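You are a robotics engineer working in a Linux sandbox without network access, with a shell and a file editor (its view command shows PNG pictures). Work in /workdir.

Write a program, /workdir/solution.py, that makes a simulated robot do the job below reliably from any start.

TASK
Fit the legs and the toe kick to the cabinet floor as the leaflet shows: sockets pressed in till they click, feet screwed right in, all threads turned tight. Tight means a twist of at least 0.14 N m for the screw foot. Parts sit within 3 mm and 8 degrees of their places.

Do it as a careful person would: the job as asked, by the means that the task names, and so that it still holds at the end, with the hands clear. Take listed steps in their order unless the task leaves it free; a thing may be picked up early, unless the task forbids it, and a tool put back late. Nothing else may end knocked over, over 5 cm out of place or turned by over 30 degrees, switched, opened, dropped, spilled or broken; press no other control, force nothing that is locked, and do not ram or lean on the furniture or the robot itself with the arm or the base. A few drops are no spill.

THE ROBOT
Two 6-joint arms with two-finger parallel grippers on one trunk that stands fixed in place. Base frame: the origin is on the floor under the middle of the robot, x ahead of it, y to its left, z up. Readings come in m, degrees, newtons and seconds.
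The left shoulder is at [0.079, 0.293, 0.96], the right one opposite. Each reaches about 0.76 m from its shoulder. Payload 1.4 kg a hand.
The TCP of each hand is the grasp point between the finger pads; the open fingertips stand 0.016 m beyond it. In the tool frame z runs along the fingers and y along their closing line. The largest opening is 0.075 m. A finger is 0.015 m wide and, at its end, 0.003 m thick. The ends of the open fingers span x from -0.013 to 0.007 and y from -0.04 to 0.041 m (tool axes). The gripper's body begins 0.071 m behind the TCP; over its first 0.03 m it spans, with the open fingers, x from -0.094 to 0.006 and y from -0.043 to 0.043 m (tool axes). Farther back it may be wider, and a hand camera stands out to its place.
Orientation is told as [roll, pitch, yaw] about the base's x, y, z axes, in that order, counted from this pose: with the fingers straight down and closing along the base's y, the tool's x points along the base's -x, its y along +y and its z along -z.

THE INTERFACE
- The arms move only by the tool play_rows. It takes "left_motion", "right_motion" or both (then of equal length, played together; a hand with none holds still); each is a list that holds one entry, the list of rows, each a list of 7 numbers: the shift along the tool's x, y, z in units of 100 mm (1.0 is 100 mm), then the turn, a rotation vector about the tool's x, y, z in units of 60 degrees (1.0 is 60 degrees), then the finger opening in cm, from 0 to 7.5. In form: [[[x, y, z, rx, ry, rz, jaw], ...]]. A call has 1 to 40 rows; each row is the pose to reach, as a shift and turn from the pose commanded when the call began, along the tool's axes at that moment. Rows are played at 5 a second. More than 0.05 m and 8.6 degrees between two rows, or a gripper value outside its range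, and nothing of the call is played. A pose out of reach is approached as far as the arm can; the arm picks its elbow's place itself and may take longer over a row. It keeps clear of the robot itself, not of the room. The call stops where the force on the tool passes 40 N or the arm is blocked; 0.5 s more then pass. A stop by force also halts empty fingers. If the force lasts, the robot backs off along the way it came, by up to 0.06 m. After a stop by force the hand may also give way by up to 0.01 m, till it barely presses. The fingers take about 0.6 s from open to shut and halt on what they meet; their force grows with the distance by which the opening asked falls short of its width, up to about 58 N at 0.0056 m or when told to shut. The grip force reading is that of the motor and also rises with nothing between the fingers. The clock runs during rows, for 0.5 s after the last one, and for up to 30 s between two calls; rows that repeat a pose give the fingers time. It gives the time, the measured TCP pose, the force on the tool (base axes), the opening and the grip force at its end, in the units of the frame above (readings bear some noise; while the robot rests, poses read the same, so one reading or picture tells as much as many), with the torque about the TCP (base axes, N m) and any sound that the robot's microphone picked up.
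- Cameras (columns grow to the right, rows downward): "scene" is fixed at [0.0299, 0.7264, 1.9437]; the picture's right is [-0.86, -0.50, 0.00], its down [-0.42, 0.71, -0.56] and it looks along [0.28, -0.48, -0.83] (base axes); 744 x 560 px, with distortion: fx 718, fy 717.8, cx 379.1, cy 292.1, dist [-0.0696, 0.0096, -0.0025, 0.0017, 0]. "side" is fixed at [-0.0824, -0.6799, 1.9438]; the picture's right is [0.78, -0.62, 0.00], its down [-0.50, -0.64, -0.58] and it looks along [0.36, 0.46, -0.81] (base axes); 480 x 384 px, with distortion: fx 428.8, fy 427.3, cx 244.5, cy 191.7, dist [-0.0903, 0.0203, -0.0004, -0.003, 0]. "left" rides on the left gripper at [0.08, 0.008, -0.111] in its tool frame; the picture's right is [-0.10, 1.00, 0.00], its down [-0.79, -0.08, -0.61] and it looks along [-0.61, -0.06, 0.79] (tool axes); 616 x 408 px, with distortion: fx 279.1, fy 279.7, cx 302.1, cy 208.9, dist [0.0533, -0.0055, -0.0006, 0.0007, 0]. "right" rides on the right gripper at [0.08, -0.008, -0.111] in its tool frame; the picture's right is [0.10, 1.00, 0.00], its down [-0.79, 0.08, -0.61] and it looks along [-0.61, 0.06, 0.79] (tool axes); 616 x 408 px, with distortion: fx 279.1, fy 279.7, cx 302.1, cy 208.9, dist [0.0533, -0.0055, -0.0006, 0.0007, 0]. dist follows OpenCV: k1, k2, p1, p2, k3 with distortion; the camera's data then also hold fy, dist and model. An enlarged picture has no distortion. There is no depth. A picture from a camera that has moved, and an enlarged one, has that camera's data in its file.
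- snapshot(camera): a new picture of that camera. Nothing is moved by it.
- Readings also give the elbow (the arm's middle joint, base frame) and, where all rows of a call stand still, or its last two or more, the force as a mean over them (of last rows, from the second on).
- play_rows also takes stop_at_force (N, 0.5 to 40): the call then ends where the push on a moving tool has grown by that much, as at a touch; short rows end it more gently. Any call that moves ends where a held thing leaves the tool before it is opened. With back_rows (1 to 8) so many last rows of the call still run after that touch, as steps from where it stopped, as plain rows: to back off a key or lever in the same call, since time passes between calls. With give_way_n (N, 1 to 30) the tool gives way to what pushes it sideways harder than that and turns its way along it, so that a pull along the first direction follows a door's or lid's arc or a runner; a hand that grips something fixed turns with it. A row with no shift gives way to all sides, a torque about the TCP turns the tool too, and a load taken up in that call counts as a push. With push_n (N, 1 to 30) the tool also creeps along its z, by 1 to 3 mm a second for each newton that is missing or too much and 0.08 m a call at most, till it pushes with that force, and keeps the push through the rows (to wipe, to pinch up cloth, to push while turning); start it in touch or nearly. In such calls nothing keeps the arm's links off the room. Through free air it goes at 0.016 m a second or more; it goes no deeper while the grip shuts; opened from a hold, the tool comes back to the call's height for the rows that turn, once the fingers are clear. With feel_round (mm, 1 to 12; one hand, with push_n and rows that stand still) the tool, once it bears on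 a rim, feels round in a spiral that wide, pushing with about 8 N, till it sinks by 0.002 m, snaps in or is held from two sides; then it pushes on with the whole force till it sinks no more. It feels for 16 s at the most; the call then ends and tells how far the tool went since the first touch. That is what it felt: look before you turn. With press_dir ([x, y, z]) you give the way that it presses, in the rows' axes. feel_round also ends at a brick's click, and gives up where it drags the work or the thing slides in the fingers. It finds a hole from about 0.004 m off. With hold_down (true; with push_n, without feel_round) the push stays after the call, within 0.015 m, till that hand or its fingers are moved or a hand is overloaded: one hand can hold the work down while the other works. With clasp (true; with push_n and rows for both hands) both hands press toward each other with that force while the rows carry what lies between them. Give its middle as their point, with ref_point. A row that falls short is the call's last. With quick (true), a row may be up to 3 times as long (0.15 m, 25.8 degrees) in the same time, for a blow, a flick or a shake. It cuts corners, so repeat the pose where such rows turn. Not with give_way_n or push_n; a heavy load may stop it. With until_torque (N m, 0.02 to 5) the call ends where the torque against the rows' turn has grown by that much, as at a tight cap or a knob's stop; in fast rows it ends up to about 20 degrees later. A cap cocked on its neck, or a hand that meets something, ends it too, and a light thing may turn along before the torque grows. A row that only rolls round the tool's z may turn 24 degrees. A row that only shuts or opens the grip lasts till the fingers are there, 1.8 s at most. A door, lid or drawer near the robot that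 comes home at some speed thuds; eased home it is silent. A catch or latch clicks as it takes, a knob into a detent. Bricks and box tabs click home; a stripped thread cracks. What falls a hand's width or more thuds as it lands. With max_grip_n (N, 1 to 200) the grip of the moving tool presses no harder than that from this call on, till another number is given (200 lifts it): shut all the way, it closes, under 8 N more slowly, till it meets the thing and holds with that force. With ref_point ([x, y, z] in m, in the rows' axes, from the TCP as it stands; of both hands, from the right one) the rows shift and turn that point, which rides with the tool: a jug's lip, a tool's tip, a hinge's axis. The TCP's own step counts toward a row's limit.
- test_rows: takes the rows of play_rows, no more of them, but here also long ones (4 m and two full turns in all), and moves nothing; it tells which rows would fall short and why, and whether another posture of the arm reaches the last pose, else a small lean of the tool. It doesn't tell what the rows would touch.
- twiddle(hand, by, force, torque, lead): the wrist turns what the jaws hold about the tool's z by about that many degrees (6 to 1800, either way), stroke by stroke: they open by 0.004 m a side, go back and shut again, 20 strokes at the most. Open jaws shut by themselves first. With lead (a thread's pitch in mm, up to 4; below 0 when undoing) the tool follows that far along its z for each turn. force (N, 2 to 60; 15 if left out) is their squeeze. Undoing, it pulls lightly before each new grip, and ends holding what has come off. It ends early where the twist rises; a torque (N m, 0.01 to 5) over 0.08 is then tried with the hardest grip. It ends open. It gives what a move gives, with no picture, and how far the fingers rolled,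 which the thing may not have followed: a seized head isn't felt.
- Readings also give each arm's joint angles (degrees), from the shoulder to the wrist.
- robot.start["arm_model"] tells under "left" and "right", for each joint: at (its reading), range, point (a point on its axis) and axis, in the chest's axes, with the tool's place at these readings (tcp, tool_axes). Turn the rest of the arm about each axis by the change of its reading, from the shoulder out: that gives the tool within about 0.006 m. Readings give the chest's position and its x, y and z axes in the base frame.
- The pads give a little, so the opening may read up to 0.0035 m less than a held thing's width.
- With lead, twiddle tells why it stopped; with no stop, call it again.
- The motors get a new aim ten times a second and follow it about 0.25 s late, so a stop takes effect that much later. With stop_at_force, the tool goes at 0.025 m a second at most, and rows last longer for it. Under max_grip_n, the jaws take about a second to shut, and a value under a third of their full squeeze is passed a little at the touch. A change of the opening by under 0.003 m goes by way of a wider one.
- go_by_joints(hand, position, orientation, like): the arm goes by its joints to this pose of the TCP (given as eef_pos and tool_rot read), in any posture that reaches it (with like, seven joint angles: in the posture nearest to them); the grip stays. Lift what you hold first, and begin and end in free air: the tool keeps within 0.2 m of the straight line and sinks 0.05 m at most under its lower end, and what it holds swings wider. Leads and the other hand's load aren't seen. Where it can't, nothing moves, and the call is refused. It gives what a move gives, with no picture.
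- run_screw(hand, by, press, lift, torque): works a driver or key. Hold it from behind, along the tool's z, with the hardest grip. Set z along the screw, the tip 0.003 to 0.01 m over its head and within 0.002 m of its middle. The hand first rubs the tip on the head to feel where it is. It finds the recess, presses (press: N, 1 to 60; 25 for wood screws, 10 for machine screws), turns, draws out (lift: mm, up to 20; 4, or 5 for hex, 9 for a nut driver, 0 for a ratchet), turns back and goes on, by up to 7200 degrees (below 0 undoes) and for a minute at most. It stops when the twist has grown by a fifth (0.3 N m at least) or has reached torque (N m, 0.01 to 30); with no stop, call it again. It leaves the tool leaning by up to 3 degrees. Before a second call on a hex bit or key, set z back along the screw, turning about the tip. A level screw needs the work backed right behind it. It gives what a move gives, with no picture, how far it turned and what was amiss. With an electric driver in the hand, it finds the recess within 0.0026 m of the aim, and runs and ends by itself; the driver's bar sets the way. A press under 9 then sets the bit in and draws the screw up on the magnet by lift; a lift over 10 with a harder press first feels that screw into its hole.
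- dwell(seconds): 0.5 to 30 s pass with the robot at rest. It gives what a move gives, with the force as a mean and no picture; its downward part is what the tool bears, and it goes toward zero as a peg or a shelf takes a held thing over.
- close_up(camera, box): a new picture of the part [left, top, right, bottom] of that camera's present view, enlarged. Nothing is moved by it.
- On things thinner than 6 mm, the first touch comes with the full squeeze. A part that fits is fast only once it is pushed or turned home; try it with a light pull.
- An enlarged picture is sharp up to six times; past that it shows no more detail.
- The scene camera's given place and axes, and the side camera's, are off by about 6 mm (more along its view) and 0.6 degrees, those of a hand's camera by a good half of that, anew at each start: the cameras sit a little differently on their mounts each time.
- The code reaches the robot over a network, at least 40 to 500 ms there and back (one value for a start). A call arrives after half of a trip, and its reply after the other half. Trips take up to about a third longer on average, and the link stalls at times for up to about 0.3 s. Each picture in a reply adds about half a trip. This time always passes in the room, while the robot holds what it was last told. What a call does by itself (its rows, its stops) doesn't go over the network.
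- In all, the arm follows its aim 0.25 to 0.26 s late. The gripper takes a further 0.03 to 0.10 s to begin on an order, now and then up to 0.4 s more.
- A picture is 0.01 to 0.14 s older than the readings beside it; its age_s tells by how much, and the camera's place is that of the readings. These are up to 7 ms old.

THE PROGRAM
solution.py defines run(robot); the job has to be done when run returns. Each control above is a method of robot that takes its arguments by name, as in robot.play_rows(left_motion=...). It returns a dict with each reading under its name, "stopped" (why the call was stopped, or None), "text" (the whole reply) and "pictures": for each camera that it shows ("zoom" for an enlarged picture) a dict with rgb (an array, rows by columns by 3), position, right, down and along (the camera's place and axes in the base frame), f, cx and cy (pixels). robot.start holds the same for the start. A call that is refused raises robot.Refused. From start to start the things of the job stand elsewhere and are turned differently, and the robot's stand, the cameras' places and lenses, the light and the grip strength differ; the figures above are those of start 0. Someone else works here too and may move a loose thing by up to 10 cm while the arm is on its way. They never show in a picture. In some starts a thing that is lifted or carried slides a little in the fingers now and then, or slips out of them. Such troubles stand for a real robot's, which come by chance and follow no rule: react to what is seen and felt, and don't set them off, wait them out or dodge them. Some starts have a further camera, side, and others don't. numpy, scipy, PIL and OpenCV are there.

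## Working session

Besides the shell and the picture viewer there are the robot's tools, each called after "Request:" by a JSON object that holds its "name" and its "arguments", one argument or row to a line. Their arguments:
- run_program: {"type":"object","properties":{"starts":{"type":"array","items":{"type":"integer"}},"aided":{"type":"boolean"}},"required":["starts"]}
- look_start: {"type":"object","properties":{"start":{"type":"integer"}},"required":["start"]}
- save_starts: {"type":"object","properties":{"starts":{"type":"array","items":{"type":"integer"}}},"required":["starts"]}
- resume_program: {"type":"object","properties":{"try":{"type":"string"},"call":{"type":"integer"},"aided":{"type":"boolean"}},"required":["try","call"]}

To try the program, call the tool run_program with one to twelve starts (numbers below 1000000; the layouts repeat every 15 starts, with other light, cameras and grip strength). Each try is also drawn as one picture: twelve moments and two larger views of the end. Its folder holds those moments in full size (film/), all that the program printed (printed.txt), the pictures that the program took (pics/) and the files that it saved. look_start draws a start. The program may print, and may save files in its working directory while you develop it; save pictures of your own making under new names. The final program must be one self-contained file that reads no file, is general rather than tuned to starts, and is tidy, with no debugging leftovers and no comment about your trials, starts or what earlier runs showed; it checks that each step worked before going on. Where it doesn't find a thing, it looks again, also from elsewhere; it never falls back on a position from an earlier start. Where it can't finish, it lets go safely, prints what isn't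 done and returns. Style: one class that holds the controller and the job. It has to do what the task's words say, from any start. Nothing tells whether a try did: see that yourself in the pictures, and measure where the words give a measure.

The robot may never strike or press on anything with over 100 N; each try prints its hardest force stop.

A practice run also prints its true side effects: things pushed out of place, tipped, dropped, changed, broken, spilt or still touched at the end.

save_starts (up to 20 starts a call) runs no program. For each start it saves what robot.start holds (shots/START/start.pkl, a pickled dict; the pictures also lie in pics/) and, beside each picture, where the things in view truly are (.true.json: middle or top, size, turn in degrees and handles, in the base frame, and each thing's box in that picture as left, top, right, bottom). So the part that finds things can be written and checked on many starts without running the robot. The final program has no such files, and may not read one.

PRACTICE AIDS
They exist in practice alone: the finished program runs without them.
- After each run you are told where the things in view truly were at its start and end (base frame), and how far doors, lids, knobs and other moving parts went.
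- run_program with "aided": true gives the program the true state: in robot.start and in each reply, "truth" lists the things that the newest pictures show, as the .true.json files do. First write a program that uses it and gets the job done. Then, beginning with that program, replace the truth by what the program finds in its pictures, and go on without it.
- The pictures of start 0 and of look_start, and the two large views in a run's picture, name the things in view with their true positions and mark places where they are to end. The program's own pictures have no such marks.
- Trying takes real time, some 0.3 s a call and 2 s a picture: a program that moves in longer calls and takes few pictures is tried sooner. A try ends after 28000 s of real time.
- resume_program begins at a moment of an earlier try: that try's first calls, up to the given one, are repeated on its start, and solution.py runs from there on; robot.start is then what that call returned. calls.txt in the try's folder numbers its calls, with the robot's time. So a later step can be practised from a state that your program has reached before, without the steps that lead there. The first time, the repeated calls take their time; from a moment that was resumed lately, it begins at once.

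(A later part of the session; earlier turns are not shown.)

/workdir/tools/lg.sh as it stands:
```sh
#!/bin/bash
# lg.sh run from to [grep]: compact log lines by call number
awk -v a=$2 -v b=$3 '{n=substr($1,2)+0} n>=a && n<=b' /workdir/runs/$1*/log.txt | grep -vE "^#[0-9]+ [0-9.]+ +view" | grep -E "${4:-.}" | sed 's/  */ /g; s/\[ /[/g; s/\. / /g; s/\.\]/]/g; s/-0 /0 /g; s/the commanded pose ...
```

```bash
cd /workdir; for n in 67 71 73 60 62 61 68; do echo "== $n"; grep -hE "TROUBLE" runs/021_start$n/log.txt | sed "s/TROUBLE in next_step RuntimeError//; s/'next_step:[0-9]*', //g" | cut -c1-200; done; cat /tmp/sweep/a.txt | grep -E "Not done|^==" | cut -c1-100
```

```text
== 67
#185 297.9 ("the fingers didn't close on the socket") ['drag_floor:2361', 'drag_floor:2032', 'close_on:2369', 'close_on:1672']
#205 327.3 ("the fingers didn't close on the socket") ['drag_floor:2361', 'drag_floor:2032', 'close_on:2369', 'close_on:1672']
#225 356.0 ("the fingers didn't close on the socket") ['drag_floor:2361', 'drag_floor:2032', 'close_on:2369', 'close_on:1672']
#270 415.5 ("the leg isn't where it was seen") ['advance:1752', 'deliver:1795', 'take_aim:1812']
#306 458.5 ("the leg isn't where it was seen") ['advance:1752', 'deliver:1795', 'take_aim:1812']
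#344 503.8 ("the leg isn't where it was seen") ['advance:1752', 'deliver:1795', 'take_aim:1812']
== 71
#671 1143.2 ('the right arm was stopped: stopped in row 6 (right hand): the arm was blocked; the commanded pose is now the measured one') ['advance:1752', 'deliver:1799', 'set_down:1728', 'move:1203',
#675 1153.1 TROUBLE in let_go RuntimeError('the right arm was stopped: stopped in row 9 (right hand): the arm was blocked; the commanded pose is now the measured one') ['let_go:2238', 'set_down:1728',
#706 1223.1 ('no foot can be brought to its place') ['advance:1749', 'make_way:1784']
#734 1293.2 ('no foot can be brought to its place') ['advance:1749', 'make_way:1784']
#762 1364.6 ('no foot is to be seen') ['advance:1747']
#790 1435.2 ('no foot can be brought to its place') ['advance:1749', 'make_way:1784']
== 73
#65 121.4 ('the left arm was stopped: stopped in row 7 (left hand): the held thing left the tool; the commanded pose is now the measured one') ['advance:1752', 'deliver:1799', 'set_down:1725', 'travel
#259 444.2 ('no tube can be brought to its place') ['advance:1749', 'make_way:1784']
#290 538.4 ('no tube can be brought to its place') ['advance:1749', 'make_way:1784']
#318 633.9 ('no tube can be brought to its place') ['advance:1749', 'make_way:1784']
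#346 729.0 ('no tube is to be seen') ['advance:1747']
#374 807.2 ('no tube is to be seen') ['advance:1747']
== 60
#152 232.3 ('the socket has left the hand') ['advance:1752', 'deliver:1795', 'take_aim:1808', 'regard_load:1682']
#578 878.5 ("the leg isn't where it was seen") ['advance:1752', 'deliver:1795', 'take_aim:1812']
#582 888.6 TROUBLE in let_go RuntimeError('the right arm was stopped: stopped in row 6 (right hand): the arm was blocked; the commanded pose is now the measured one') ['let_go:2238', 'set_down:1728', 
#619 974.3 ("the foot isn't where it was seen") ['advance:1750', 'fetch:1626', 'look_closely:1612']
#727 1186.1 ("the foot isn't where it was seen") ['advance:1750', 'fetch:1626', 'look_closely:1612']
#763 1266.2 ("the foot isn't where it was seen") ['advance:1750', 'fetch:1626', 'look_closely:1612']
== 62
#83 131.8 ("the fingers didn't close on the socket") ['advance:1750', 'fetch:1633', 'close_on:2369', 'close_on:1672']
#238 391.6 ('no tube is to be seen') ['advance:1747']
#270 459.5 ('no tube is to be seen') ['advance:1747']
#299 525.4 ('no tube is to be seen') ['advance:1747']
#328 594.3 ('no tube is to be seen') ['advance:1747']
#357 663.7 ('no tube is to be seen') ['advance:1747']
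== 61
#834 1364.9 ("the foot doesn't come right in and tight") ['screw:1940']
== 68
#358 515.3 ('no clip can be brought to its place') ['advance:1749', 'make_way:1784']
#370 521.2 ('no clip can be brought to its place') ['advance:1749', 'make_way:1784']
#397 586.6 ('no clip is to be seen') ['advance:1747']cat: /tmp/sweep/a.txt: No such file or directory
```

```bash
cd /workdir; W=330 tools/lg.sh 021_start62 0 400 "STEP|TROUBLE|GRASP|SURVEY|CALIB|RESULT floor|!!" | head -50
```

```text
#29 33.5 CALIB left 7 zeros [0.03 -0.17 -0.08 2.47 -0.51 1.2 ] offset [10.06 -2.24 -2.72] stand [-1.5 5.8 -2 0.9 -0.6 0.1] mount [-1.6 0.3 1.4 0.2 0 0.1]
#44 58.8 CALIB right 7 zeros [0.06 0.05 1.35 4.46 -0.49 -3.21] offset [18.83 2.32 -3.47] stand [5.4 5.1 -0.7 -0.8 -0.8 0.3] mount [-4.6 0.7 5.1 0 -0.1 0 ]
#57 64.7 SURVEY [('toe kick', 217, -14, 56, 0), ('holder', 27, 311, 12, 0), ('holder', 27, -309, 12, 0), ('socket', -118, -355, 22, 0), ('socket', -159, -273, 23, 0), ('tube', 284, 284, 55, 0), ('tube', 253, 208, 54, 0), ('clip', 211, -284, 10, 0), ('foot', 70, -353, 34, 0), ('foot', -73, -264, 30, 0), ('tube', -145, 328, 55, 0)
#57 64.7 STEP 4 x socket real 376 cpu 42
#60 102.0 GRASP right socket [-116 -357 25] pitch 10 joints [-41 18 134 15 -6 -37]
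#72 117.8 r bear<push_home 3 load [72.1 -121.7 5.1] off [51.2 10.3 34.3 2 -10.9 0 ] F [1.5 -0.4 15.2] T [0.04 0.07 0.03] gap 39.7 52.0 !! None {'heard': 'snap'}
#76 121.2 STEP 3 x socket real 450 cpu 43
#79 126.7 GRASP right socket [-113 256 23] pitch 15 joints [65 51 75 33 -2 1]
#83 131.8 TROUBLE in next_step RuntimeError("the fingers didn't close on the socket") ['next_step:2353', 'next_step:2260', 'advance:1750', 'fetch:1633', 'close_on:2369', 'close_on:1672']
#86 135.9 r let_go<work 9 tcp [-116.1 255.4 170.8] off [0.7 -0.1 -9.2 -0.2 0.2 0.2] F [-0.4 -1.7 -0.1] T [0.03 -0.03 0.02] gap 70.7 0.1 !! None {'heard': 'thud, thud'}
#118 218.4 SURVEY [('toe kick', 217, -14, 56, 0), ('holder', 27, 311, 12, 0), ('holder', 27, -309, 12, 0), ('socket', -159, -273, 23, 0), ('tube', 284, 284, 55, 0), ('tube', 253, 208, 54, 0), ('clip', 211, -284, 10, 0), ('foot', 70, -353, 34, 0), ('foot', -73, -264, 30, 0), ('foot', 186, -391, 31, 0), ('tube', 131, 471, 54, 0), 
#118 218.4 STEP 3 x socket real 718 cpu 89
#121 229.5 GRASP right socket [-112 257 24] pitch 10 joints [65 56 65 43 -2 1]
#135 246.9 r bear<push_home 3 load [71.8 119.9 3 ] off [41.2 38.1 55.6 8.8 -9.6 -0.2] F [2.2 3.6 16.6] T [-0.22 0.24 0.11] gap 39.8 51.2 !! None {'heard': 'snap'}
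#139 250.2 STEP 2 x socket real 791 cpu 90
#142 255.8 GRASP right socket [-162 -273 24] pitch 5 joints [-20 13 144 22 3 -36]
#154 270.9 r bear<push_home 3 load [-76.5 -122.1 7.1] off [9.7 6.5 15.9 1.8 -2.1 -0.3] F [2.1 0.4 14.3] T [-0.1 0.17 0.04] gap 39.9 51.6 !! None {'heard': 'snap'}
#158 274.0 STEP 1 x socket real 860 cpu 91
#162 281.7 GRASP left socket [12 479 25] pitch 5 joints [14 34 110 32 -3 -54]
#177 303.8 l bear<push_home 3 load [-77 117.9 6.2] off [22.5 -25.1 35.3 -5.4 -5.1 -0.3] F [0.1 -1.8 17 ] T [0.1 -0.12 0 ] gap 40.0 52.4 !! None {'heard': 'snap'}
#181 307.4 STEP 4 x tube real 956 cpu 92
#184 316.2 GRASP left tube [130 474 57] pitch 21 joints [4 47 77 49 -18 -73]
#198 335.4 STEP 3 x tube real 1007 cpu 95
#201 341.3 GRASP left tube [285 287 56] pitch 40 joints [-12 64 51 22 2 -1]
#217 362.0 STEP 2 x tube real 1054 cpu 97
#220 368.3 GRASP left tube [254 206 56] pitch 40 joints [-17 65 49 27 19 21]
#238 391.6 STEP 1 x tube real 1095 cpu 100
#238 391.6 TROUBLE in next_step RuntimeError('no tube is to be seen') ['next_step:2353', 'next_step:2260', 'advance:1747']
#270 459.5 SURVEY [('toe kick', 217, -14, 56, 0), ('holder', 27, 311, 12, 0), ('holder', 27, -309, 12, 0), ('clip', 211, -284, 10, 0), ('foot', 70, -353, 34, 0), ('foot', -73, -264, 30, 0), ('foot', 186, -391, 31, 0), ('clip', -96, -439, 8, 0), ('foot', 40, -435, 29, 0)] fitted [('socket', 1), ('socket', 0), ('socket', 3), ('soc
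#270 459.5 STEP 1 x tube real 1222 cpu 134
#270 459.5 TROUBLE in next_step RuntimeError('no tube is to be seen') ['next_step:2353', 'next_step:2260', 'advance:1747']
#299 525.4 SURVEY [('toe kick', 217, -14, 56, 0), ('holder', 27, 311, 12, 0), ('holder', 27, -309, 12, 0), ('clip', 211, -284, 10, 0), ('foot', 70, -353, 34, 0), ('foot', -73, -264, 30, 0), ('foot', 186, -391, 31, 0), ('clip', -96, -439, 8, 0), ('foot', 40, -435, 29, 0)] fitted [('socket', 1), ('socket', 0), ('socket', 3), ('soc
#299 525.4 STEP 1 x tube real 1350 cpu 167
#299 525.4 TROUBLE in next_step RuntimeError('no tube is to be seen') ['next_step:2353', 'next_step:2260', 'advance:1747']
#328 594.3 SURVEY [('toe kick', 217, -14, 56, 0), ('holder', 27, 311, 12, 0), ('holder', 27, -309, 12, 0), ('clip', 211, -284, 10, 0), ('foot', 70, -353, 34, 0), ('foot', -73, -264, 30, 0), ('foot', 186, -391, 31, 0), ('clip', -96, -439, 8, 0), ('foot', 40, -435, 29, 0)] fitted [('socket', 1), ('socket', 0), ('socket', 3), ('soc
#328 594.3 STEP 1 x tube real 1468 cpu 204
#328 594.3 TROUBLE in next_step RuntimeError('no tube is to be seen') ['next_step:2353', 'next_step:2260', 'advance:1747']
#357 663.7 SURVEY [('toe kick', 217, -14, 56, 0), ('holder', 27, 311, 12, 0), ('holder', 27, -309, 12, 0), ('clip', 211, -284, 10, 0), ('foot', 70, -353, 34, 0), ('foot', -73, -264, 30, 0), ('foot', 186, -391, 31, 0), ('clip', -96, -439, 8, 0), ('foot', 40, -435, 29, 0)] fitted [('socket', 1), ('socket', 0), ('socket', 3), ('soc
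#357 663.7 STEP 1 x tube real 1585 cpu 240
#357 663.7 TROUBLE in next_step RuntimeError('no tube is to be seen') ['next_step:2353', 'next_step:2260', 'advance:1747']
```

```bash
cd /workdir; ls /tmp/sweep; W=230 tools/lg.sh 021_start62 76 88; cat tools/state.py | head -40; ls runs/021_start62/pics | head -60 | tr '\n' ' '
```

```text
lib_021.py
#76 121.2 fit7 leave_on_leg<deliver SOCKET v[37] moved [3.1 1.1 0.7 -1.2 0.3 0.1] at [75.2 -120.6 9.7 -1.2 0.3 0 ] score 0.76 n 156
#76 121.2 STEP 3 x socket real 450 cpu 43
#77 125.4 r travel<go_over 15 tcp [-111.9 250.1 82.2] off [1.2 1.2 3.4 0.3 0 -0.3] F [-0.2 0.8 0.4] T [-0.01 0.01 -0.03] gap 57.0 0.1
#78 125.4 fit8 refit<look_closely SOCKET v[38] moved [-2.2 3.3 0.7 -0.1 0.5 0.5] at [-113.7 256.2 1.5 0.3 0.4 68.1] score 0.81 n 165
#79 126.7 r travel<go_over 2 tcp [-112.5 252 82.6] off [2.5 -0.2 3.1 0.5 -0.3 -0.6] F [-1.3 -1.4 0.4] T [0.01 -0.02 0.02] gap 57.0 0.0
#79 126.7 GRASP right socket [-113 256 23] pitch 15 joints [65 51 75 33 -2 1]
#80 127.7 r move<close_on 2 tcp [-114.6 251.5 68.6] off [0.4 -0.7 2.6 -0.3 0.3 0.1] F [0.9 1.9 0.4] T [-0.04 0.02 -0.06] gap 57.0 0.0
#81 129.3 r move<close_on 5 tcp [-113.2 253.7 37.2] off [1.7 1.5 2.7 0.1 0 0 ] F [-0.2 -0.1 0.3] T [-0.02 0.03 -0.01] gap 57.0 0.1
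#82 130.1 r settle<close_on 1 tcp [-113.9 252.1 33.6] off [1 -0.1 -0.9 0.1 0 0 ] F [0.7 2.7 0.9] T [-0.03 0.03 0 ] gap 57.0 0.1
#83 131.8 r set_gap<close_on 1 tcp [-114.9 249.8 29.6] off [0.1 -2.5 -5 -0.2 -0.1 -0.1] F [0 1.1 0.3] T [-0.01 0.04 0.02] gap 52.7 52.0
#83 131.8 TROUBLE in next_step RuntimeError("the fingers didn't close on the socket") ['next_step:2353', 'next_step:2260', 'advance:1750', 'fetch:1633', 'close_on:2369', 'close_on:1672']
#84 132.5 r let_go<work 1 tcp [-115.3 250.1 28.3] off [0.8 0 -0.8 0 -0.1 0 ] F [2.3 3.8 6.4] T [-0.22 0.23 0 ] gap 52.7 51.5
#85 133.5 r set_gap<let_go 1 tcp [-115.2 249.8 28.5] off [0.9 -0.4 -0.6 0 -0.1 0.1] F [1.3 1.9 1.2] T [-0.03 0.02 -0.04] gap 70.7 0.0
#86 135.9 r let_go<work 9 tcp [-116.1 255.4 170.8] off [0.7 -0.1 -9.2 -0.2 0.2 0.2] F [-0.4 -1.7 -0.1] T [0.03 -0.03 0.02] gap 70.7 0.1 !! None {'heard': 'thud, thud'}
#87 136.7 l renew_order<survey 0 tcp [-237.3 597.3 251.7] off [-0.2 -0.1 0.3 0 0.1 0 ] F [0 0.2 -0.9] T [0.05 0 -0.02] gap 75.0 0.1
#88 142.5 r travel<park 26 tcp [-296.2 -371.6 244.9] off [0.6 -2.2 -0.2 -0.2 -0.1 0.4] F [1.1 -2.9 1.4] T [0.02 0.07 0.02] gap 70.7 0.0
import sys; sys.path.insert(0,'/workdir/tools')
from dv import *
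import lib, glob
SHARED = {**{n: v for n, v in vars(lib).items() if isinstance(v, SimpleNamespace)}, **{'kind ' + n: k for n, k in KINDS.items()}}
class Loader(pickle.Unpickler):
    def persistent_load(s, n): return SHARED[n]
def unpickled(run,what):
    f = open(f'/workdir/runs/{run}/{what}.pkl', 'rb')
    while True:
        try: yield Loader(f).load()
        except EOFError: return
def views(run,numbers=None):
    out={}
    for d in unpickled(run,'views'):
        if numbers is None or d['number'] in numbers:
            d['rgb']=cv2.imdecode(d.pop('jpg'),1); d['blurs']={}; out[d['number']]=SimpleNamespace(**d)
    return out
def fits(run): return {f['n']:SimpleNamespace(**f) for f in unpickled(run,'fits')}
def states(run): return list(unpickled(run,'states'))
def show(run,ns,which=0):
    F=fits(run); V=views(run,{n for k in ns for n in F[k].views}); ims=[]
    for k in ns:
        f=F[k]
        for n in f.views if which is None else f.views[which:which+1]:
            v=V[n]; im=bright(v.rgb); draw(im,v,f.shape,f.guess,(0,120,255),f.screens,0.7)
            if f.fit: draw(im,v,f.shape,f.fit.pose,(255,0,0),f.screens,0.9)
            cv2.putText(im,f'{run[4:]} fit{k} {f.who[0]} {f.fit.score if f.fit else 0:.2f}',(5,18),0,0.55,(0,255,0),2); ims.append(im)
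    return ims
if __name__=='__main__':
    ims=[]
    for a in sys.argv[1:]:
        run,ns=a.split(':'); ims+=show(run,[int(n) for n in ns.split(',')],None)
    sheet(ims,min(len(ims),2 if len(ims)<=4 else 3),scale=1 if len(ims)<=4 else 0.8)
000_left.json 000_left.png 000_right.json 000_right.png 000_scene.json 000_scene.png 000_side.json 000_side.png 006_scene.json 006_scene.png 007_side.json 007_side.png 008_zoom.json 008_zoom.png 009_zoom.json 009_zoom.png 010_zoom.json 010_zoom.png 011_zoom.json 011_zoom.png 012_zoom.json 012_zoom.png 015_zoom.json 015_zoom.png 016_zoom.json 016_zoom.png 019_left.json 019_left.png 021_left.json 021_left.png 024_left.json 024_left.png 026_left.json 026_left.png 028_left.json 028_left.png 031_left.json 031_left.png 033_left.json 033_left.png 037_right.json 037_right.png 040_right.json 040_right.png 042_right.json 042_right.png 045_right.json 045_right.png 047_right.json 047_right.png 049_right.json 049_right.png 052_right.json 052_right.png 057_zoom.json 057_zoom.png 058_zoom.json 058_zoom.png 059_zoom.json 059_zoom.png 
```

```bash
cd /workdir; export OMP_NUM_THREADS=1 OPENBLAS_NUM_THREADS=1; python3 tools/state.py 021_start62:8; grep -E "^#(57|118) .*SURVEY" runs/021_start62/log.txt | cut -c1-700; ls runs/021_start62/film
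```

```text
#57 64.7 SURVEY [('toe kick', 217, -14, 56, 0), ('holder', 27, 311, 12, 0), ('holder', 27, -309, 12, 0), ('socket', -118, -355, 22, 0), ('socket', -159, -273, 23, 0), ('tube', 284, 284, 55, 0), ('tube', 253, 208, 54, 0), ('clip', 211, -284, 10, 0), ('foot', 70, -353, 34, 0), ('foot', -73, -264, 30, 0), ('tube', -145, 328, 55, 0), ('foot', 186, -391, 31, 0), ('tube', 131, 471, 54, 0), ('clip', -96, -439, 8, 0), ('foot', 40, -435, 29, 0), ('socket', -111, 253, 23, 0), ('socket', 13, 475, 22, 0)] fitted [] leaflet [299.9 -15.    0.   -0.2   0.2  -0.2]
#118 218.4 SURVEY [('toe kick', 217, -14, 56, 0), ('holder', 27, 311, 12, 0), ('holder', 27, -309, 12, 0), ('socket', -159, -273, 23, 0), ('tube', 284, 284, 55, 0), ('tube', 253, 208, 54, 0), ('clip', 211, -284, 10, 0), ('foot', 70, -353, 34, 0), ('foot', -73, -264, 30, 0), ('foot', 186, -391, 31, 0), ('tube', 131, 471, 54, 0), ('clip', -96, -439, 8, 0), ('foot', 40, -435, 29, 0), ('socket', 13, 475, 22, 0), ('socket', -111, 253, 22, 0)] fitted [('socket', 1)] leaflet [299.9 -15.    0.   -0.2   0.2  -0.2]
00_0s.png
01_24s.png
02_51s.png
03_102s.png
04_128s.png
05_181s.png
06_218s.png
07_271s.png
08_340s.png
09_428s.png
10_556s.png
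11_671s.png
```

View /tmp/a.png

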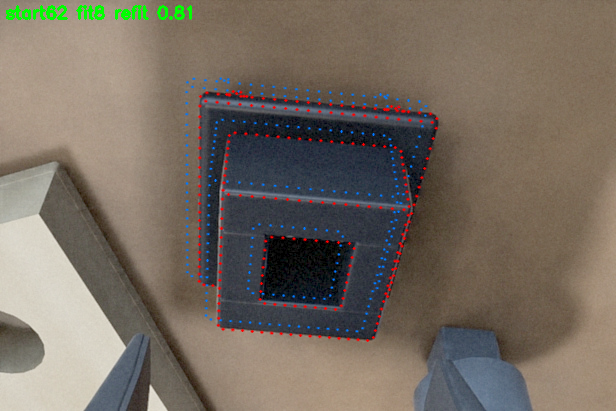

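```bash
cd /workdir; W=200 tools/lg.sh 021_start67 0 185 "STEP|TROUBLE|GRASP|CALIB|RESULT|!!|leave_on" | cut -c1-200; W=200 tools/lg.sh 021_start67 160 186
```

```text
#26 33.5 CALIB left 6 zeros [0.08 -0.25 0.04 -2.66 0.78 -0.93] offset [-10.43 1.66 2.92] stand [-6.9 -3 -0.1 0.7 0 0.3] mount [-1 0.5 0.3 0.1 -0.1 -0.1]
#41 57.7 CALIB right 7 zeros [-0.02 -0.13 0.49 1.19 -1.38 -2.26] offset [5.28 -0.09 -0.73] stand [-3 -4.7 -1.2 0.2 -0.5 -0.1] mount [-0.1 -4.7 -2.7 -0.2 0.2 0.1]
#68 120.2 STEP 4 x socket real 478 cpu 77
#71 129.9 GRASP right socket [-125 241 24] pitch 0 joints [27 49 82 48 1 20]
#84 146.7 r bear<push_home 3 load [74.2 121.5 8.3] off [16.6 4.6 32.3 0.8 -4.5 0.2] F [0.3 -0.3 14.2] T [0.17 0.03 0 ] gap 39.9 51.6 !! None {'heard': 'snap'}
#84 146.7 RESULT push_home True
#84 146.7 RESULT feel_in True
#85 147.5 r release<leave_on_leg 1 load [74.9 120.5 11.1] off [0.9 -1.4 2.6 -0.2 -0.2 0 ] F [4.6 1.5 -0.1] T [-0.02 -0.06 -0.08] gap 39.9 51.6
#88 149.9 fit7 leave_on_leg<deliver SOCKET v[41] moved [0.6 -0.9 1.9 -0.7 -0.1 0 ] at [74.8 120.6 10.9 -0.7 0.5 89.9] score 0.88 n 162
#88 149.9 STEP 3 x socket real 557 cpu 78
#91 154.5 GRASP right socket [-126 348 25] pitch 10 joints [33 65 51 54 -3 -21]
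#107 177.2 r bear<push_home 3 load [67.9 -123.4 2.1] off [64.7 1.7 32 0.1 -13.3 -0.5] F [1.4 -0.2 25.6] T [0.08 0.15 -0.07] gap 39.5 51.9 !! None {'heard': 'snap'}
#107 177.2 RESULT push_home True
#107 177.2 RESULT feel_in True
#108 178.2 r release<leave_on_leg 2 load [77 -122.1 8.7] off [8.1 1.7 6.5 0.2 -1.7 0.1] F [0.6 -0.2 3.2] T [-0.11 0.13 0.09] gap 39.5 51.2
#111 180.6 fit13 leave_on_leg<deliver SOCKET v[45] moved [3.3 2.5 4.4 0.5 0.9 0.5] at [71.1 -120.9 13.4 -0.3 1 -90 ] score 0.60 n 156
#111 180.6 STEP 2 x socket real 642 cpu 80
#114 185.6 GRASP right socket [-109 -382 24] pitch 0 joints [-102 24 125 29 2 -26]
#126 203.8 r bear<push_home 3 load [-76.9 122 7.1] off [11.2 8.8 24.2 1.7 -3 0.2] F [1.2 0.6 15.1] T [0.21 0.03 -0.06] gap 39.9 51.5 !! None {'heard': 'snap'}
#126 203.8 RESULT push_home True
#126 203.8 RESULT feel_in True
#127 204.6 r release<leave_on_leg 1 load [-76.1 121.2 9 ] off [1.3 -1 2 -0.1 -0.2 -0.1] F [0.3 1.1 0.3] T [0 -0.09 -0.06] gap 39.9 52.2
#130 207.1 fit18 leave_on_leg<deliver SOCKET v[49] moved [0.8 -0.9 1 0.1 -0.1 -0.2] at [-76.1 121.1 10 -0.2 -0.1 179.8] score 0.87 n 159
#130 207.1 STEP 1 x socket real 726 cpu 81
#133 215.2 GRASP right socket [-116 -279 26] pitch 25 joints [-109 30 127 44 -10 28]
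#145 238.3 r bear<push_home 3 load [-75.8 -118.7 7.6] off [-2.4 -34.1 25.7 -11 0 2.1] F [0 0.7 16.2] T [-0.05 0.25 -0.05] gap 39.9 51.8 !! None {'heard': 'snap'}
#145 238.3 RESULT push_home True
#145 238.3 RESULT feel_in True
#146 239.3 r release<leave_on_leg 2 load [-76.3 -122 10.1] off [-0.7 -2.4 2.6 -0.9 0.1 0.3] F [0.1 3 -0.1] T [-0.18 0.12 -0.07] gap 39.9 52.4
#149 241.8 fit23 leave_on_leg<deliver SOCKET v[53] moved [-0.1 -2.1 1.3 0.5 0.1 0.2] at [-75.9 -120.8 10.3 0.2 -0.8 179.9] score 0.90 n 152
#149 241.8 STEP 4 x tube real 832 cpu 84
#149 241.8 GRASP drag [12 80 0]
#150 245.9 GRASP right socket [75 120 31] pitch 5 joints [-2 45 88 43 -2 -45]
#161 263.0 RESULT floor moved [11.7 72.1 0 0 0 -0.1]
#172 276.2 RESULT floor moved [-0.5 -29.2 0 0 0 -0.4]
#180 276.2 STEP 4 x tube real 965 cpu 95
#180 276.2 GRASP drag [4 36 0]
#181 293.1 GRASP right socket [75 120 31] pitch 5 joints [1 53 73 49 -2 -41]
#185 297.9 TROUBLE in next_step RuntimeError("the fingers didn't close on the socket") ['next_step:2353', 'next_step:2256', 'drag_floor:2361', 'drag_floor:2032', 'close_on:2369', 'close_on:1672']
#160 261.9 r move<drag_floor 6 tcp [87.1 191.7 42.7] off [-0.1 -5.5 1 -1.2 0.3 -0.2] F [-15.4 -4.1 4.3] T [-0.03 -0.02 0.28] gap 39.5 52.5
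#161 263.0 r drag_floor<drag_floor 2 tcp [87.3 190.2 43.8] off [0.8 -2 1.3 -0.5 0 0 ] F [5.6 0.1 -0.3] T [-0.07 0.1 0.04] gap 39.5 51.9
#161 263.0 RESULT floor moved [11.7 72.1 0 0 0 -0.1]
#162 263.9 r release<drag_floor 1 tcp [75.2 117.3 43.2] off [0.1 -1.1 -0.4 -0.5 0.2 -0.1] F [-9.6 -0.9 0.8] T [0.04 -0.17 0.04] gap 39.5 52.0
#163 265.3 r set_gap<release 1 tcp [75.5 117.2 42.8] off [0.4 -1.3 -0.8 -0.5 0.1 -0.1] F [1.1 1.1 1 ] T [0.01 0 0.01] gap 59.5 0.0
#164 266.9 r move<release 5 tcp [75.6 118.4 80.1] off [0.5 -0.1 -8.5 -0.4 0.4 -0.1] F [-1.7 0 -0.5] T [0 -0.04 -0.01] gap 59.5 0.0
#165 267.8 r let_go<work 1 tcp [76.5 119.9 80.1] off [1.2 1.1 -0.1 0.1 -0.1 0.1] F [2.2 -0.1 1 ] T [0.02 0.05 -0.02] gap 59.5 0.1
#166 268.8 r set_gap<let_go 1 tcp [76.6 120 79.3] off [1.4 1.1 -0.9 0 0 0 ] F [-3.1 -1.3 -0.4] T [-0.02 0 0.01] gap 74.9 0.1
#167 270.8 r let_go<work 7 tcp [72.5 115 174.4] off [3.7 3.9 -6.3 0.3 -0.3 0 ] F [-5.2 -0.3 -1.6] T [-0.01 -0.11 0.01] gap 74.9 0.2
#168 271.6 l renew_order<survey 0 tcp [-754.1 411.3 256.4] off [0.3 0.5 -0.2 -0.1 -0.2 0 ] F [0.7 -0.6 -0.8] T [-0.02 0 0.01] gap 74.9 0.1
#169 275.4 r travel<park 16 tcp [-51.3 -276.2 246.4] off [-0.7 1.5 -1 0.2 0.3 0.4] F [1 -0.8 0.5] T [0.01 0.05 -0.02] gap 74.9 0.0
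#170 276.2 r renew_order<survey 0 tcp [-51.3 -277.5 246.5] off [-0.7 0.2 -0.9 0.2 0.3 0.2] F [-0.4 3.1 -2.9] T [0.04 0.06 -0.06] gap 74.9 0.0
#172 276.2 RESULT floor moved [-0.5 -29.2 0 0 0 -0.4]
#180 276.2 fit24 best_of<see_kick KICK v[62, 63] moved [0 0 -0.1 0 -0.2 0 ] at [170.8 -35.1 5.9 0 -0.2 0 ] score 0.78 n 553
#180 276.2 fit25 best_of<see_kick KICK v[62, 63] moved [0 0.1 -0.1 0 -0.2 0 ] at [170.8 -35.1 5.9 0 -0.2 0 ] score 0.78 n 553
#180 276.2 SURVEY [('holder', 14, 267, 11, 0), ('toe kick', 171, -35, 56, 0), ('holder', 19, -354, 11, 0), ('tube', 143, 273, 55, 0), ('tube', 203, 390, 55, 0), ('tube', 259, -78, 55, 0), ('clip', 344
#180 276.2 STEP 4 x tube real 965 cpu 95
#180 276.2 GRASP drag [4 36 0]
#181 293.1 r travel<drag_floor 19 tcp [76.1 116.7 90.8] off [1.1 0.1 3.1 0.3 -0.2 -0.3] F [-0.3 -1.3 0.4] T [0.01 0.02 -0.05] gap 58.1 0.1
#181 293.1 GRASP right socket [75 120 31] pitch 5 joints [1 53 73 49 -2 -41]
#182 294.2 r move<close_on 2 tcp [74.4 115.3 73.8] off [-0.5 -1.3 -0.4 -0.2 0.1 -0.2] F [-0.1 0 -0.4] T [-0.01 -0.03 0.03] gap 58.1 0.0
#183 295.8 r move<close_on 5 tcp [75.5 116.4 44.3] off [0.5 -0.2 1.6 -0.1 0 -0.1] F [-0.2 -0.9 0.3] T [-0.03 0.03 -0.01] gap 58.1 0.0
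#184 296.6 r settle<close_on 1 tcp [76.1 116.9 43 ] off [1.1 0.4 0.3 0.1 -0.2 -0.1] F [0.5 -0.2 1.2] T [0.01 0.03 0.05] gap 58.1 0.1
#185 297.9 r set_gap<close_on 1 tcp [75.2 116.1 41.1] off [0.3 -0.4 -1.6 0.2 -0.2 -0.1] F [1.7 0.3 1.2] T [0 0.06 -0.03] gap 52.8 51.8
#185 297.9 TROUBLE in next_step RuntimeError("the fingers didn't close on the socket") ['next_step:2353', 'next_step:2256', 'drag_floor:2361', 'drag_floor:2032', 'close_on:2369', 'close_on:1672']
#186 298.7 r let_go<work 1 tcp [75.4 116 41 ] off [0.5 -0.4 -0.2 0 0 0 ] F [3 -0.1 2.6] T [0.02 -0.09 -0.02] gap 52.8 51.9
```

```bash
cd /workdir; W=200 tools/lg.sh 021_start67 149 160; W=200 tools/lg.sh 021_start52 0 300 "drag|floor moved|close_on.*socket"; grep -n "GRASP drag" runs/021_start52/log.txt
```

```text
#149 241.8 fit23 leave_on_leg<deliver SOCKET v[53] moved [-0.1 -2.1 1.3 0.5 0.1 0.2] at [-75.9 -120.8 10.3 0.2 -0.8 179.9] score 0.90 n 152
#149 241.8 STEP 4 x tube real 832 cpu 84
#149 241.8 GRASP drag [12 80 0]
#150 245.9 r travel<drag_floor 10 tcp [74.9 113.4 91.9] off [0 -3.1 4.2 -0.2 -0.5 -0.2] F [-0.1 0.3 1.2] T [-0.03 0.03 -0.04] gap 57.7 0.1
#150 245.9 GRASP right socket [75 120 31] pitch 5 joints [-2 45 88 43 -2 -45]
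#151 246.9 r move<close_on 2 tcp [76.2 117.1 73.4] off [1.2 0.6 -0.8 0.1 0.1 -0.2] F [0.4 -0.4 0.3] T [-0.03 0.03 -0.02] gap 57.7 0.1
#152 248.5 r move<close_on 5 tcp [76 117.2 42.9] off [1 0.6 0.2 0.2 0 -0.2] F [0 0.2 1.3] T [-0.04 0.04 -0.01] gap 57.7 0.1
#153 250.1 r set_gap<close_on 1 tcp [75.2 117.2 41.7] off [0.2 0.7 -1 0.1 0.3 -0.2] F [-0.3 0.2 0.6] T [0.04 0.03 0 ] gap 39.5 52.2
#154 251.5 r move<drag_floor 4 tcp [75.1 118.2 41.9] off [-1.3 -6.9 0.2 -0.9 0.7 0 ] F [-4.5 -1 2.9] T [0.09 -0.47 0.15] gap 39.5 51.9
#155 253.1 r move<drag_floor 5 tcp [75 120.9 43.7] off [-3.2 -16.3 2 -3.6 1.1 0 ] F [-4.4 -4.2 2.5] T [0.01 -0.38 0.21] gap 39.5 51.8
#156 255.2 r move<drag_floor 5 tcp [76.4 149.2 41.6] off [-3.6 0.1 -0.1 -0.8 0.3 0.2] F [-3.9 -0.4 2.1] T [-0.17 -0.05 0.1 ] gap 39.5 51.8
#157 256.8 r move<drag_floor 5 tcp [76.8 150.9 42 ] off [-5 -10.3 0.3 -1.9 1.5 0.2] F [-6.9 -1.9 2.9] T [-0.06 -0.27 0.14] gap 39.5 52.2
#158 258.4 r move<drag_floor 5 tcp [77.6 154.8 42.1] off [-6 -18.4 0.4 -3.6 1.8 -0.1] F [-7.3 -3.6 3.4] T [0 -0.06 0.32] gap 39.5 52.0
#159 260.1 r move<drag_floor 5 tcp [83.9 180.3 42.2] off [-1.6 -4.9 0.5 -1 0.3 0 ] F [-16.2 -2.9 5 ] T [0.01 -0.02 0.32] gap 39.5 52.1
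#160 261.9 r move<drag_floor 6 tcp [87.1 191.7 42.7] off [-0.1 -5.5 1 -1.2 0.3 -0.2] F [-15.4 -4.1 4.3] T [-0.03 -0.02 0.28] gap 39.5 52.5
#130 249.9 GRASP drag [12 80 0]
#131 254.6 r travel<drag_floor 10 tcp [77.8 116.2 88.9] off [2.9 -0.7 0.9 -0.1 -0.5 -0.4] F [-1.7 -0.1 -0.1] T [-0.02 -0.03 -0.03] gap 57.8 0.1
#135 261.3 r move<drag_floor 4 tcp [74.4 118.2 43.1] off [-1.8 -6.8 0.1 -0.8 0.9 0 ] F [-3.8 -1 -0.4] T [0.02 -0.36 0.11] gap 39.9 51.0
#136 263.2 r move<drag_floor 5 tcp [74 120.8 44.2] off [-4 -16.1 1.2 -3.2 1.4 0.1] F [-9.2 -2.6 0.7] T [-0.01 -0.42 0.19] gap 39.9 51.9
#137 265.1 r move<drag_floor 5 tcp [75 129.2 45.2] off [-4.8 -19.7 2.2 -4.4 1.2 0.2] F [-4.8 -4.8 1.5] T [0 0.18 0.2 ] gap 39.9 51.1
#138 267.1 r move<drag_floor 5 tcp [76.9 147.1 45 ] off [-4.7 -13.8 2 -3.6 0.7 0.6] F [-7 -4 3.3] T [-0.12 -0.05 0.29] gap 39.9 51.6
#139 269.1 r move<drag_floor 5 tcp [81.9 169.1 44.4] off [-1.6 -3.9 1.4 -0.8 0.3 0.3] F [-7.7 -3.6 2.6] T [-0.08 -0.01 0.36] gap 39.9 52.0
#140 271.2 r move<drag_floor 6 tcp [83.4 175.3 44.2] off [-1.8 -9.6 1.3 -1.7 1.3 0.2] F [-8.6 -4.6 2.7] T [-0.03 0.03 0.45] gap 39.9 51.5
#141 273.3 r move<drag_floor 6 tcp [86.2 195.4 44.3] off [-0.8 -1.5 1.3 -0.6 0 0 ] F [-7.8 -5.2 3.3] T [-0.1 0.01 0.42] gap 39.9 51.6
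#142 274.6 r drag_floor<drag_floor 2 tcp [86.4 193.3 45.1] off [0.8 -2.6 0.8 -0.7 0 0.2] F [7 0.5 0 ] T [-0.08 0.22 0.05] gap 39.9 52.1
#142 274.6 RESULT floor moved [11.8 75.3 0 0 0 0.2]
#143 275.9 r release<drag_floor 1 tcp [75.9 117.5 45.2] off [1 -0.5 0.1 0 0.1 -0.1] F [8 0.2 -0.2] T [-0.18 0.08 -0.02] gap 39.9 51.8
#153 290.3 RESULT floor moved [1 -0.5 0 0 0 -0.1]
#161 290.3 GRASP drag [0 8 0]
#162 311.6 r travel<drag_floor 19 tcp [73.5 116.5 88.5] off [-1.4 -0.5 0.5 -0.1 0.6 -0.4] F [1.8 0.5 -0.1] T [0.02 0.04 -0.02] gap 57.8 0.0
#167 319.1 r move<drag_floor 2 tcp [75.7 116.7 40.2] off [0.1 -0.7 -0.3 0 0 0 ] F [-1.5 -0.6 1 ] T [0.04 -0.03 -0.05] gap 39.5 51.8
#168 320.4 r move<drag_floor 2 tcp [75.8 116.9 40.4] off [0.2 -1.7 -0.1 -0.1 0.1 0 ] F [1.7 -0.5 0.1] T [0.05 -0.03 -0.03] gap 39.5 51.4
#169 321.6 r move<drag_floor 2 tcp [75.4 117.3 40.3] off [-0.2 -2.6 -0.3 -0.4 0.3 0.1] F [-3.3 -0.6 -0.3] T [0.13 -0.11 0 ] gap 39.5 51.5
#170 322.9 r move<drag_floor 2 tcp [75.3 117.6 40.2] off [-0.3 -3.4 -0.4 -0.7 0.5 0.1] F [-6.8 -1.5 1.2] T [0.02 -0.15 0.06] gap 39.5 52.3
#171 324.2 r move<drag_floor 2 tcp [75 117.9 40.4] off [-0.6 -4.3 -0.2 -0.8 0.5 0.1] F [-5 -1.6 0.3] T [0.16 -0.23 0.09] gap 39.5 51.9
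#172 325.6 r move<drag_floor 2 tcp [74.8 118.3 40.3] off [-0.8 -5.1 -0.2 -0.8 0.5 0.1] F [-2.5 -1.9 1.5] T [0.2 0.04 0.18] gap 39.5 52.1
#173 326.9 r move<drag_floor 2 tcp [74.7 118.8 40.5] off [-0.9 -5.9 -0.1 -1.1 0.3 0 ] F [-5.7 -2.8 0.2] T [0.15 -0.23 0.19] gap 39.5 52.4
#174 328.0 r drag_floor<drag_floor 1 tcp [75.4 118.2 41.3] off [1.1 -1.1 0.9 -0.2 -0.2 0.1] F [11.3 2.2 0.9] T [0.11 0.16 -0.09] gap 39.5 51.8
#174 328.0 RESULT floor moved [0.1 0.5 0 0 0 0.2]
#175 329.2 r release<drag_floor 1 tcp [76.1 116.9 41.3] off [0.9 -1 -0.1 -0.1 0.1 -0.2] F [9 -0.3 0 ] T [0 -0.08 -0.11] gap 39.5 52.5
177:#130 249.9 GRASP drag [12. 80.  0.]
216:#161 290.3 GRASP drag [0. 8. 0.]
```

```bash
cd /workdir; W=170 tools/lg.sh 021_start60 520 582 "STEP|TROUBLE|GRASP|RESULT|!!|fit|tap |bear|deliver"
```

```text
#521 802.1 fit99 see_foot<screw FOOT v[123] moved [-0.6 -0.1 -2 -0.4 0.7 0 ] at [-75.4 -119.6 94 -0.4 0.7 0 ] score 0.88 n 139
#521 802.1 fit100 see_foot<screw FOOT v[123] moved [-0.7 -0.1 -9.4 -0.4 0.8 0 ] at [-75.5 -119.7 94.1 -0.4 0.8 0 ] score 0.88 n 138
#521 802.1 fit101 see_foot<screw FOOT v[123] moved [-1.8 -0.9 -8.2 0.8 -1.5 0 ] at [-76.6 -120.5 102.8 0.8 -1.5 0 ] score 0.53 n 139
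#534 817.5 RESULT tighten True
#536 819.1 fit102 see_foot<screw FOOT v[124] moved [-0.2 -0.6 -2.2 -0.3 0.7 0 ] at [-75.1 -120 93.8 -0.3 0.7 0 ] score 0.89 n 138
#536 819.1 fit103 see_foot<screw FOOT v[124] moved [-0.3 -0.7 -9.5 -0.4 0.8 0 ] at [-75.2 -120.1 94 -0.4 0.8 0 ] score 0.88 n 138
#536 819.1 fit104 see_foot<screw FOOT v[124] moved [-2 -2 -4.2 1.4 -2.4 0 ] at [-76.9 -121.4 106.8 1.4 -2.4 0 ] score 0.47 n 139
#536 819.1 STEP 2 x foot real 1906 cpu 101
#538 825.0 fit105 refit<look_closely FOOT v[125] moved [2.2 -3 3.3 0.1 -0.3 1.1] at [184.8 -248.6 0.5 -0.1 0.1 1.1] score 0.73 n 119
#539 826.4 GRASP right foot [185 -248 33] pitch 45 joints [3 55 82 2 1 2]
#545 833.2 fit106 regard_load<fetch FOOT v[126] moved [2 0.1 2.3 -0.3 0 0 ] at [181.3 -248 35.1 -0.4 1.2 1.1] score 0.79 n 74
#547 838.5 fit107 regard_load<take_aim FOOT v[127] moved [-0.1 0.1 0 0.2 0.2 -0.1] at [75.8 117.6 140.2 0.2 0.7 44.8] score 0.78 n 74
#547 838.5 fit108 take_aim<deliver TUBE v[127] moved [3.1 1.7 0.3 -0.4 0 0 ] at [77.6 122.5 24.8 -0.3 0.3 90 ] score 0.74 n 97
#549 841.5 tap tap [-1.6 -0.5 -2.6]
#551 844.3 tap tap [-1.7 -0.5 -1.1]
#553 846.9 tap tap [-1.2 -0.7 -1.2]
#555 849.6 tap tap [-0.2 -0.9 -2.1]
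#557 852.2 tap tap [0.4 1.3 -2.1]
#559 854.9 tap tap [0.5 1.7 -1 ]
#561 857.6 tap tap [0.7 2 -1.3]
#563 860.2 tap tap [1.2 1.6 -1.2]
#565 862.9 tap tap [-0.1 -1.7 -1 ]
#567 865.5 tap tap [0.3 -2.6 -0.6]
#569 868.1 tap tap [-0.4 -2.5 -2 ]
#571 870.8 tap tap [-0.3 -3.5 -1.5]
#573 873.4 tap tap [-0.7 -3.1 -0.9]
#575 876.0 tap tap [0.7 -0.2 -1.1]
#575 876.0 RESULT feel_in False
#576 877.5 r move<deliver 4 load [74.8 121.7 121.8] off [9.2 7.4 8.8 2.1 -2.7 0 ] F [-0.5 -0.4 -1.9] T [0.17 -0.2 0.02] gap 52.2 57.3
#578 878.5 fit109 regard_load<take_aim FOOT v[128] moved [1.3 1 -0.1 1.9 -2.3 -0.1] at [76.4 122.6 129.8 0.7 -2.2 44.9] score 0.77 n 82
#578 878.5 fit110 take_aim<deliver TUBE v[128] moved [0.6 -1 0 -0.2 -0.4 0 ] at [75 119.9 24.5 -0.4 -0.2 90 ] score 0.44 n 98
#578 878.5 TROUBLE in next_step RuntimeError("the leg isn't where it was seen") ['next_step:2353', 'next_step:2260', 'advance:1752', 'deliver:1795', 'take_aim:1812']
#581 886.0 fit111 regard_load<set_down FOOT v[129] moved [-1 -0.7 0 -0.4 0.3 0 ] at [22.8 31.1 104.4 4.7 -7.3 31.7] score 0.79 n 81
#582 888.6 r move<set_down 6 load [50.8 46.7 113.1] off [-0.4 0.5 -0.2 0 0 0.1] F [-0.3 1.5 -1.1] T [0.08 -0.1 -0.03] gap 52.0 57.0 !! stopped in row 6 (right hand): the 
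#582 888.6 TROUBLE in let_go RuntimeError('the right arm was stopped: stopped in row 6 (right hand): the arm was blocked; ') ['let_go:2238', 'set_down:1728', 'move:1203',
```

```bash
cd /workdir; W=150 tools/lg.sh 021_start71 590 676 "STEP|TROUBLE|GRASP|RESULT|!!|fit| tap \[|tap tap|bear|move<deliver"
```

```text
#594 1024.4 RESULT tighten True
#596 1026.1 fit116 see_foot<screw FOOT v[112] moved [-0.6 -0.6 -2.2 -0.4 0.7 0 ] at [-74.5 -119 93.8 -0.4 0.7 0 ] score 0.88 n 140
#596 1026.1 fit117 see_foot<screw FOOT v[112] moved [-0.7 -0.6 -9.6 -0.5 0.7 0 ] at [-74.6 -119.1 93.9 -0.5 0.7 0 ] score 0.88 n 140
#596 1026.1 fit118 see_foot<screw FOOT v[112] moved [-3 -1.9 -3.9 1.6 -1.4 0 ] at [-77 -120.3 107.1 1.6 -1.4 0 ] score 0.48 n 140
#596 1026.1 STEP 1 x foot real 2374 cpu 82
#598 1032.2 fit119 refit<look_closely FOOT v[113] moved [5.7 -1.1 4.2 -0.1 -0.3 1 ] at [318.3 -350.3 3.1 -0.1 0 0.8] score 0.79 n 121
#599 1034.3 GRASP right foot [318 -350 35] pitch 45 joints [-6 70 51 13 -2 -4]
#606 1042.5 fit120 regard_load<fetch FOOT v[114] moved [-2.8 0.7 3.2 -0.8 0.7 0.2] at [312.8 -349.8 42.1 -0.8 1.3 0.9] score 0.68 n 75
#606 1042.5 fit121 regard_load<fetch FOOT v[114] moved [-3.4 0.6 3.3 -1.3 0.8 0.7] at [312.2 -349.9 42.2 -1.3 1.5 1.4] score 0.72 n 76
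#608 1048.6 fit122 regard_load<take_aim FOOT v[115] moved [0.4 0.4 0 0 -0.4 0 ] at [-77 118.5 139.3 -0.5 0.1 59.9] score 0.76 n 73
#608 1048.6 fit123 take_aim<deliver TUBE v[115] moved [-0.3 0.8 0.1 -0.2 0.2 0 ] at [-75.8 122.1 24.6 -0.2 0.2 -0.3] score 0.84 n 87
#610 1052.0 tap tap [-2.1 -3.2 -3.3]
#612 1055.0 tap tap [-2 -2.5 -2.3]
#614 1057.8 tap tap [-2 -2.3 -2.4]
#616 1060.7 tap tap [-1.1 -1 -1.6]
#618 1063.6 tap tap [-0.8 -0.5 -1.5]
#620 1066.5 tap tap [-0.7 0.2 -1.7]
#622 1069.3 tap tap [-0.8 1 -1.3]
#624 1072.2 tap tap [-0.6 1.8 -1.5]
#626 1075.3 tap tap [-0.5 2 -1.7]
#628 1078.2 tap tap [0.4 2.4 -1.8]
#630 1081.1 tap tap [0.2 2 3.3]
#632 1084.0 tap tap [1.2 -0.4 -2 ]
#634 1086.9 tap tap [0.5 -1.7 -2.3]
#636 1089.8 tap tap [-0.1 -1.2 -1.9]
#636 1089.8 RESULT feel_in False
#637 1091.3 r move<deliver 4 load [-78.7 119.9 123.3] off [6.5 9.8 4.7 2.4 -1.9 0 ] F [1.7 2.1 -3 ] T [0.3 -0.21 0.01] gap 52.2 54.4
#639 1092.5 fit124 regard_load<take_aim FOOT v[116] moved [0.5 0.7 0 0.8 -0.5 0 ] at [-76.9 119.5 129.6 -0.3 -0.1 59.8] score 0.72 n 78
#639 1092.5 fit125 take_aim<deliver TUBE v[116] moved [-0.7 -1.3 0 0.1 -0.3 0 ] at [-76.3 119.9 24.5 0.1 -0.3 -0.3] score 0.49 n 84
#641 1095.9 tap tap [-1 -0.8 -2.3]
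#643 1098.8 tap tap [-1.5 -1.6 -2.2]
#645 1101.7 tap tap [-1.5 -1.5 -1.8]
#647 1104.6 tap tap [-2 -1.8 -1.8]
#649 1107.4 tap tap [-1.5 -2 -2 ]
#651 1110.4 tap tap [-0.9 0.8 -1.9]
#653 1113.3 tap tap [0.2 1.6 -1.5]
#655 1116.1 tap tap [0 2.4 -1.1]
#657 1119.2 tap tap [0.7 3.1 -1.5]
#659 1122.1 tap tap [0.7 3.1 0.1]
#661 1125.0 tap tap [0.2 2.9 2.1]
#663 1128.0 tap tap [-0.7 -1.5 -1.8]
#665 1130.8 tap tap [-1.2 -1.9 -2.1]
#667 1133.8 tap tap [-0.2 -1.5 -2.4]
#667 1133.8 RESULT feel_in False
#668 1135.3 r move<deliver 4 load [-76.8 118.3 120.5] off [7.2 9.7 1.2 2.1 -1.3 -0.1] F [1 2.3 -1.5] T [0.22 -0.13 -0.01] gap 52.2 54.6
#670 1140.3 fit126 regard_load<set_down FOOT v[117] moved [2.2 0.3 0.2 0.2 -1.3 0 ] at [68.4 -285.5 111.2 0 -10.3 0.2] score 0.71 n 81
#671 1143.2 r move<set_down 6 load [111 -286.9 115.8] off [-0.1 -0.2 -0.2 0 0.1 0 ] F [0.2 -1.2 1.1] T [-0.02 0.03 0.01] gap 52.2 55.0 !! stopped in r
#671 1143.2 TROUBLE in next_step RuntimeError('the right arm was stopped: stopped in row 6 (right hand): the arm was blocked; ') ['next_step:2353', 'n
#674 1149.4 fit127 regard_load<set_down FOOT v[118] moved [1.2 0.5 2.2 0.2 -1.9 0 ] at [76.7 -284.5 111.3 0 -12.5 0.2] score 0.45 n 85
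#674 1149.4 fit128 regard_load<set_down FOOT v[118] moved [-2.1 0.9 6.4 0.6 5.7 0.5] at [73.4 -284 115.5 0.5 -4.9 0.6] score 0.53 n 63
#675 1153.1 r move<set_down 9 load [98.5 -286.1 117.6] off [-0.1 -0.5 -0.2 0 0.1 0 ] F [-0.8 -0.1 3.2] T [-0.08 0.16 -0.01] gap 52.2 54.8 !! stopped i
#675 1153.1 TROUBLE in let_go RuntimeError('the right arm was stopped: stopped in row 9 (right hand): the arm was blocked; ') ['let_go:2238', 'set_dow
```

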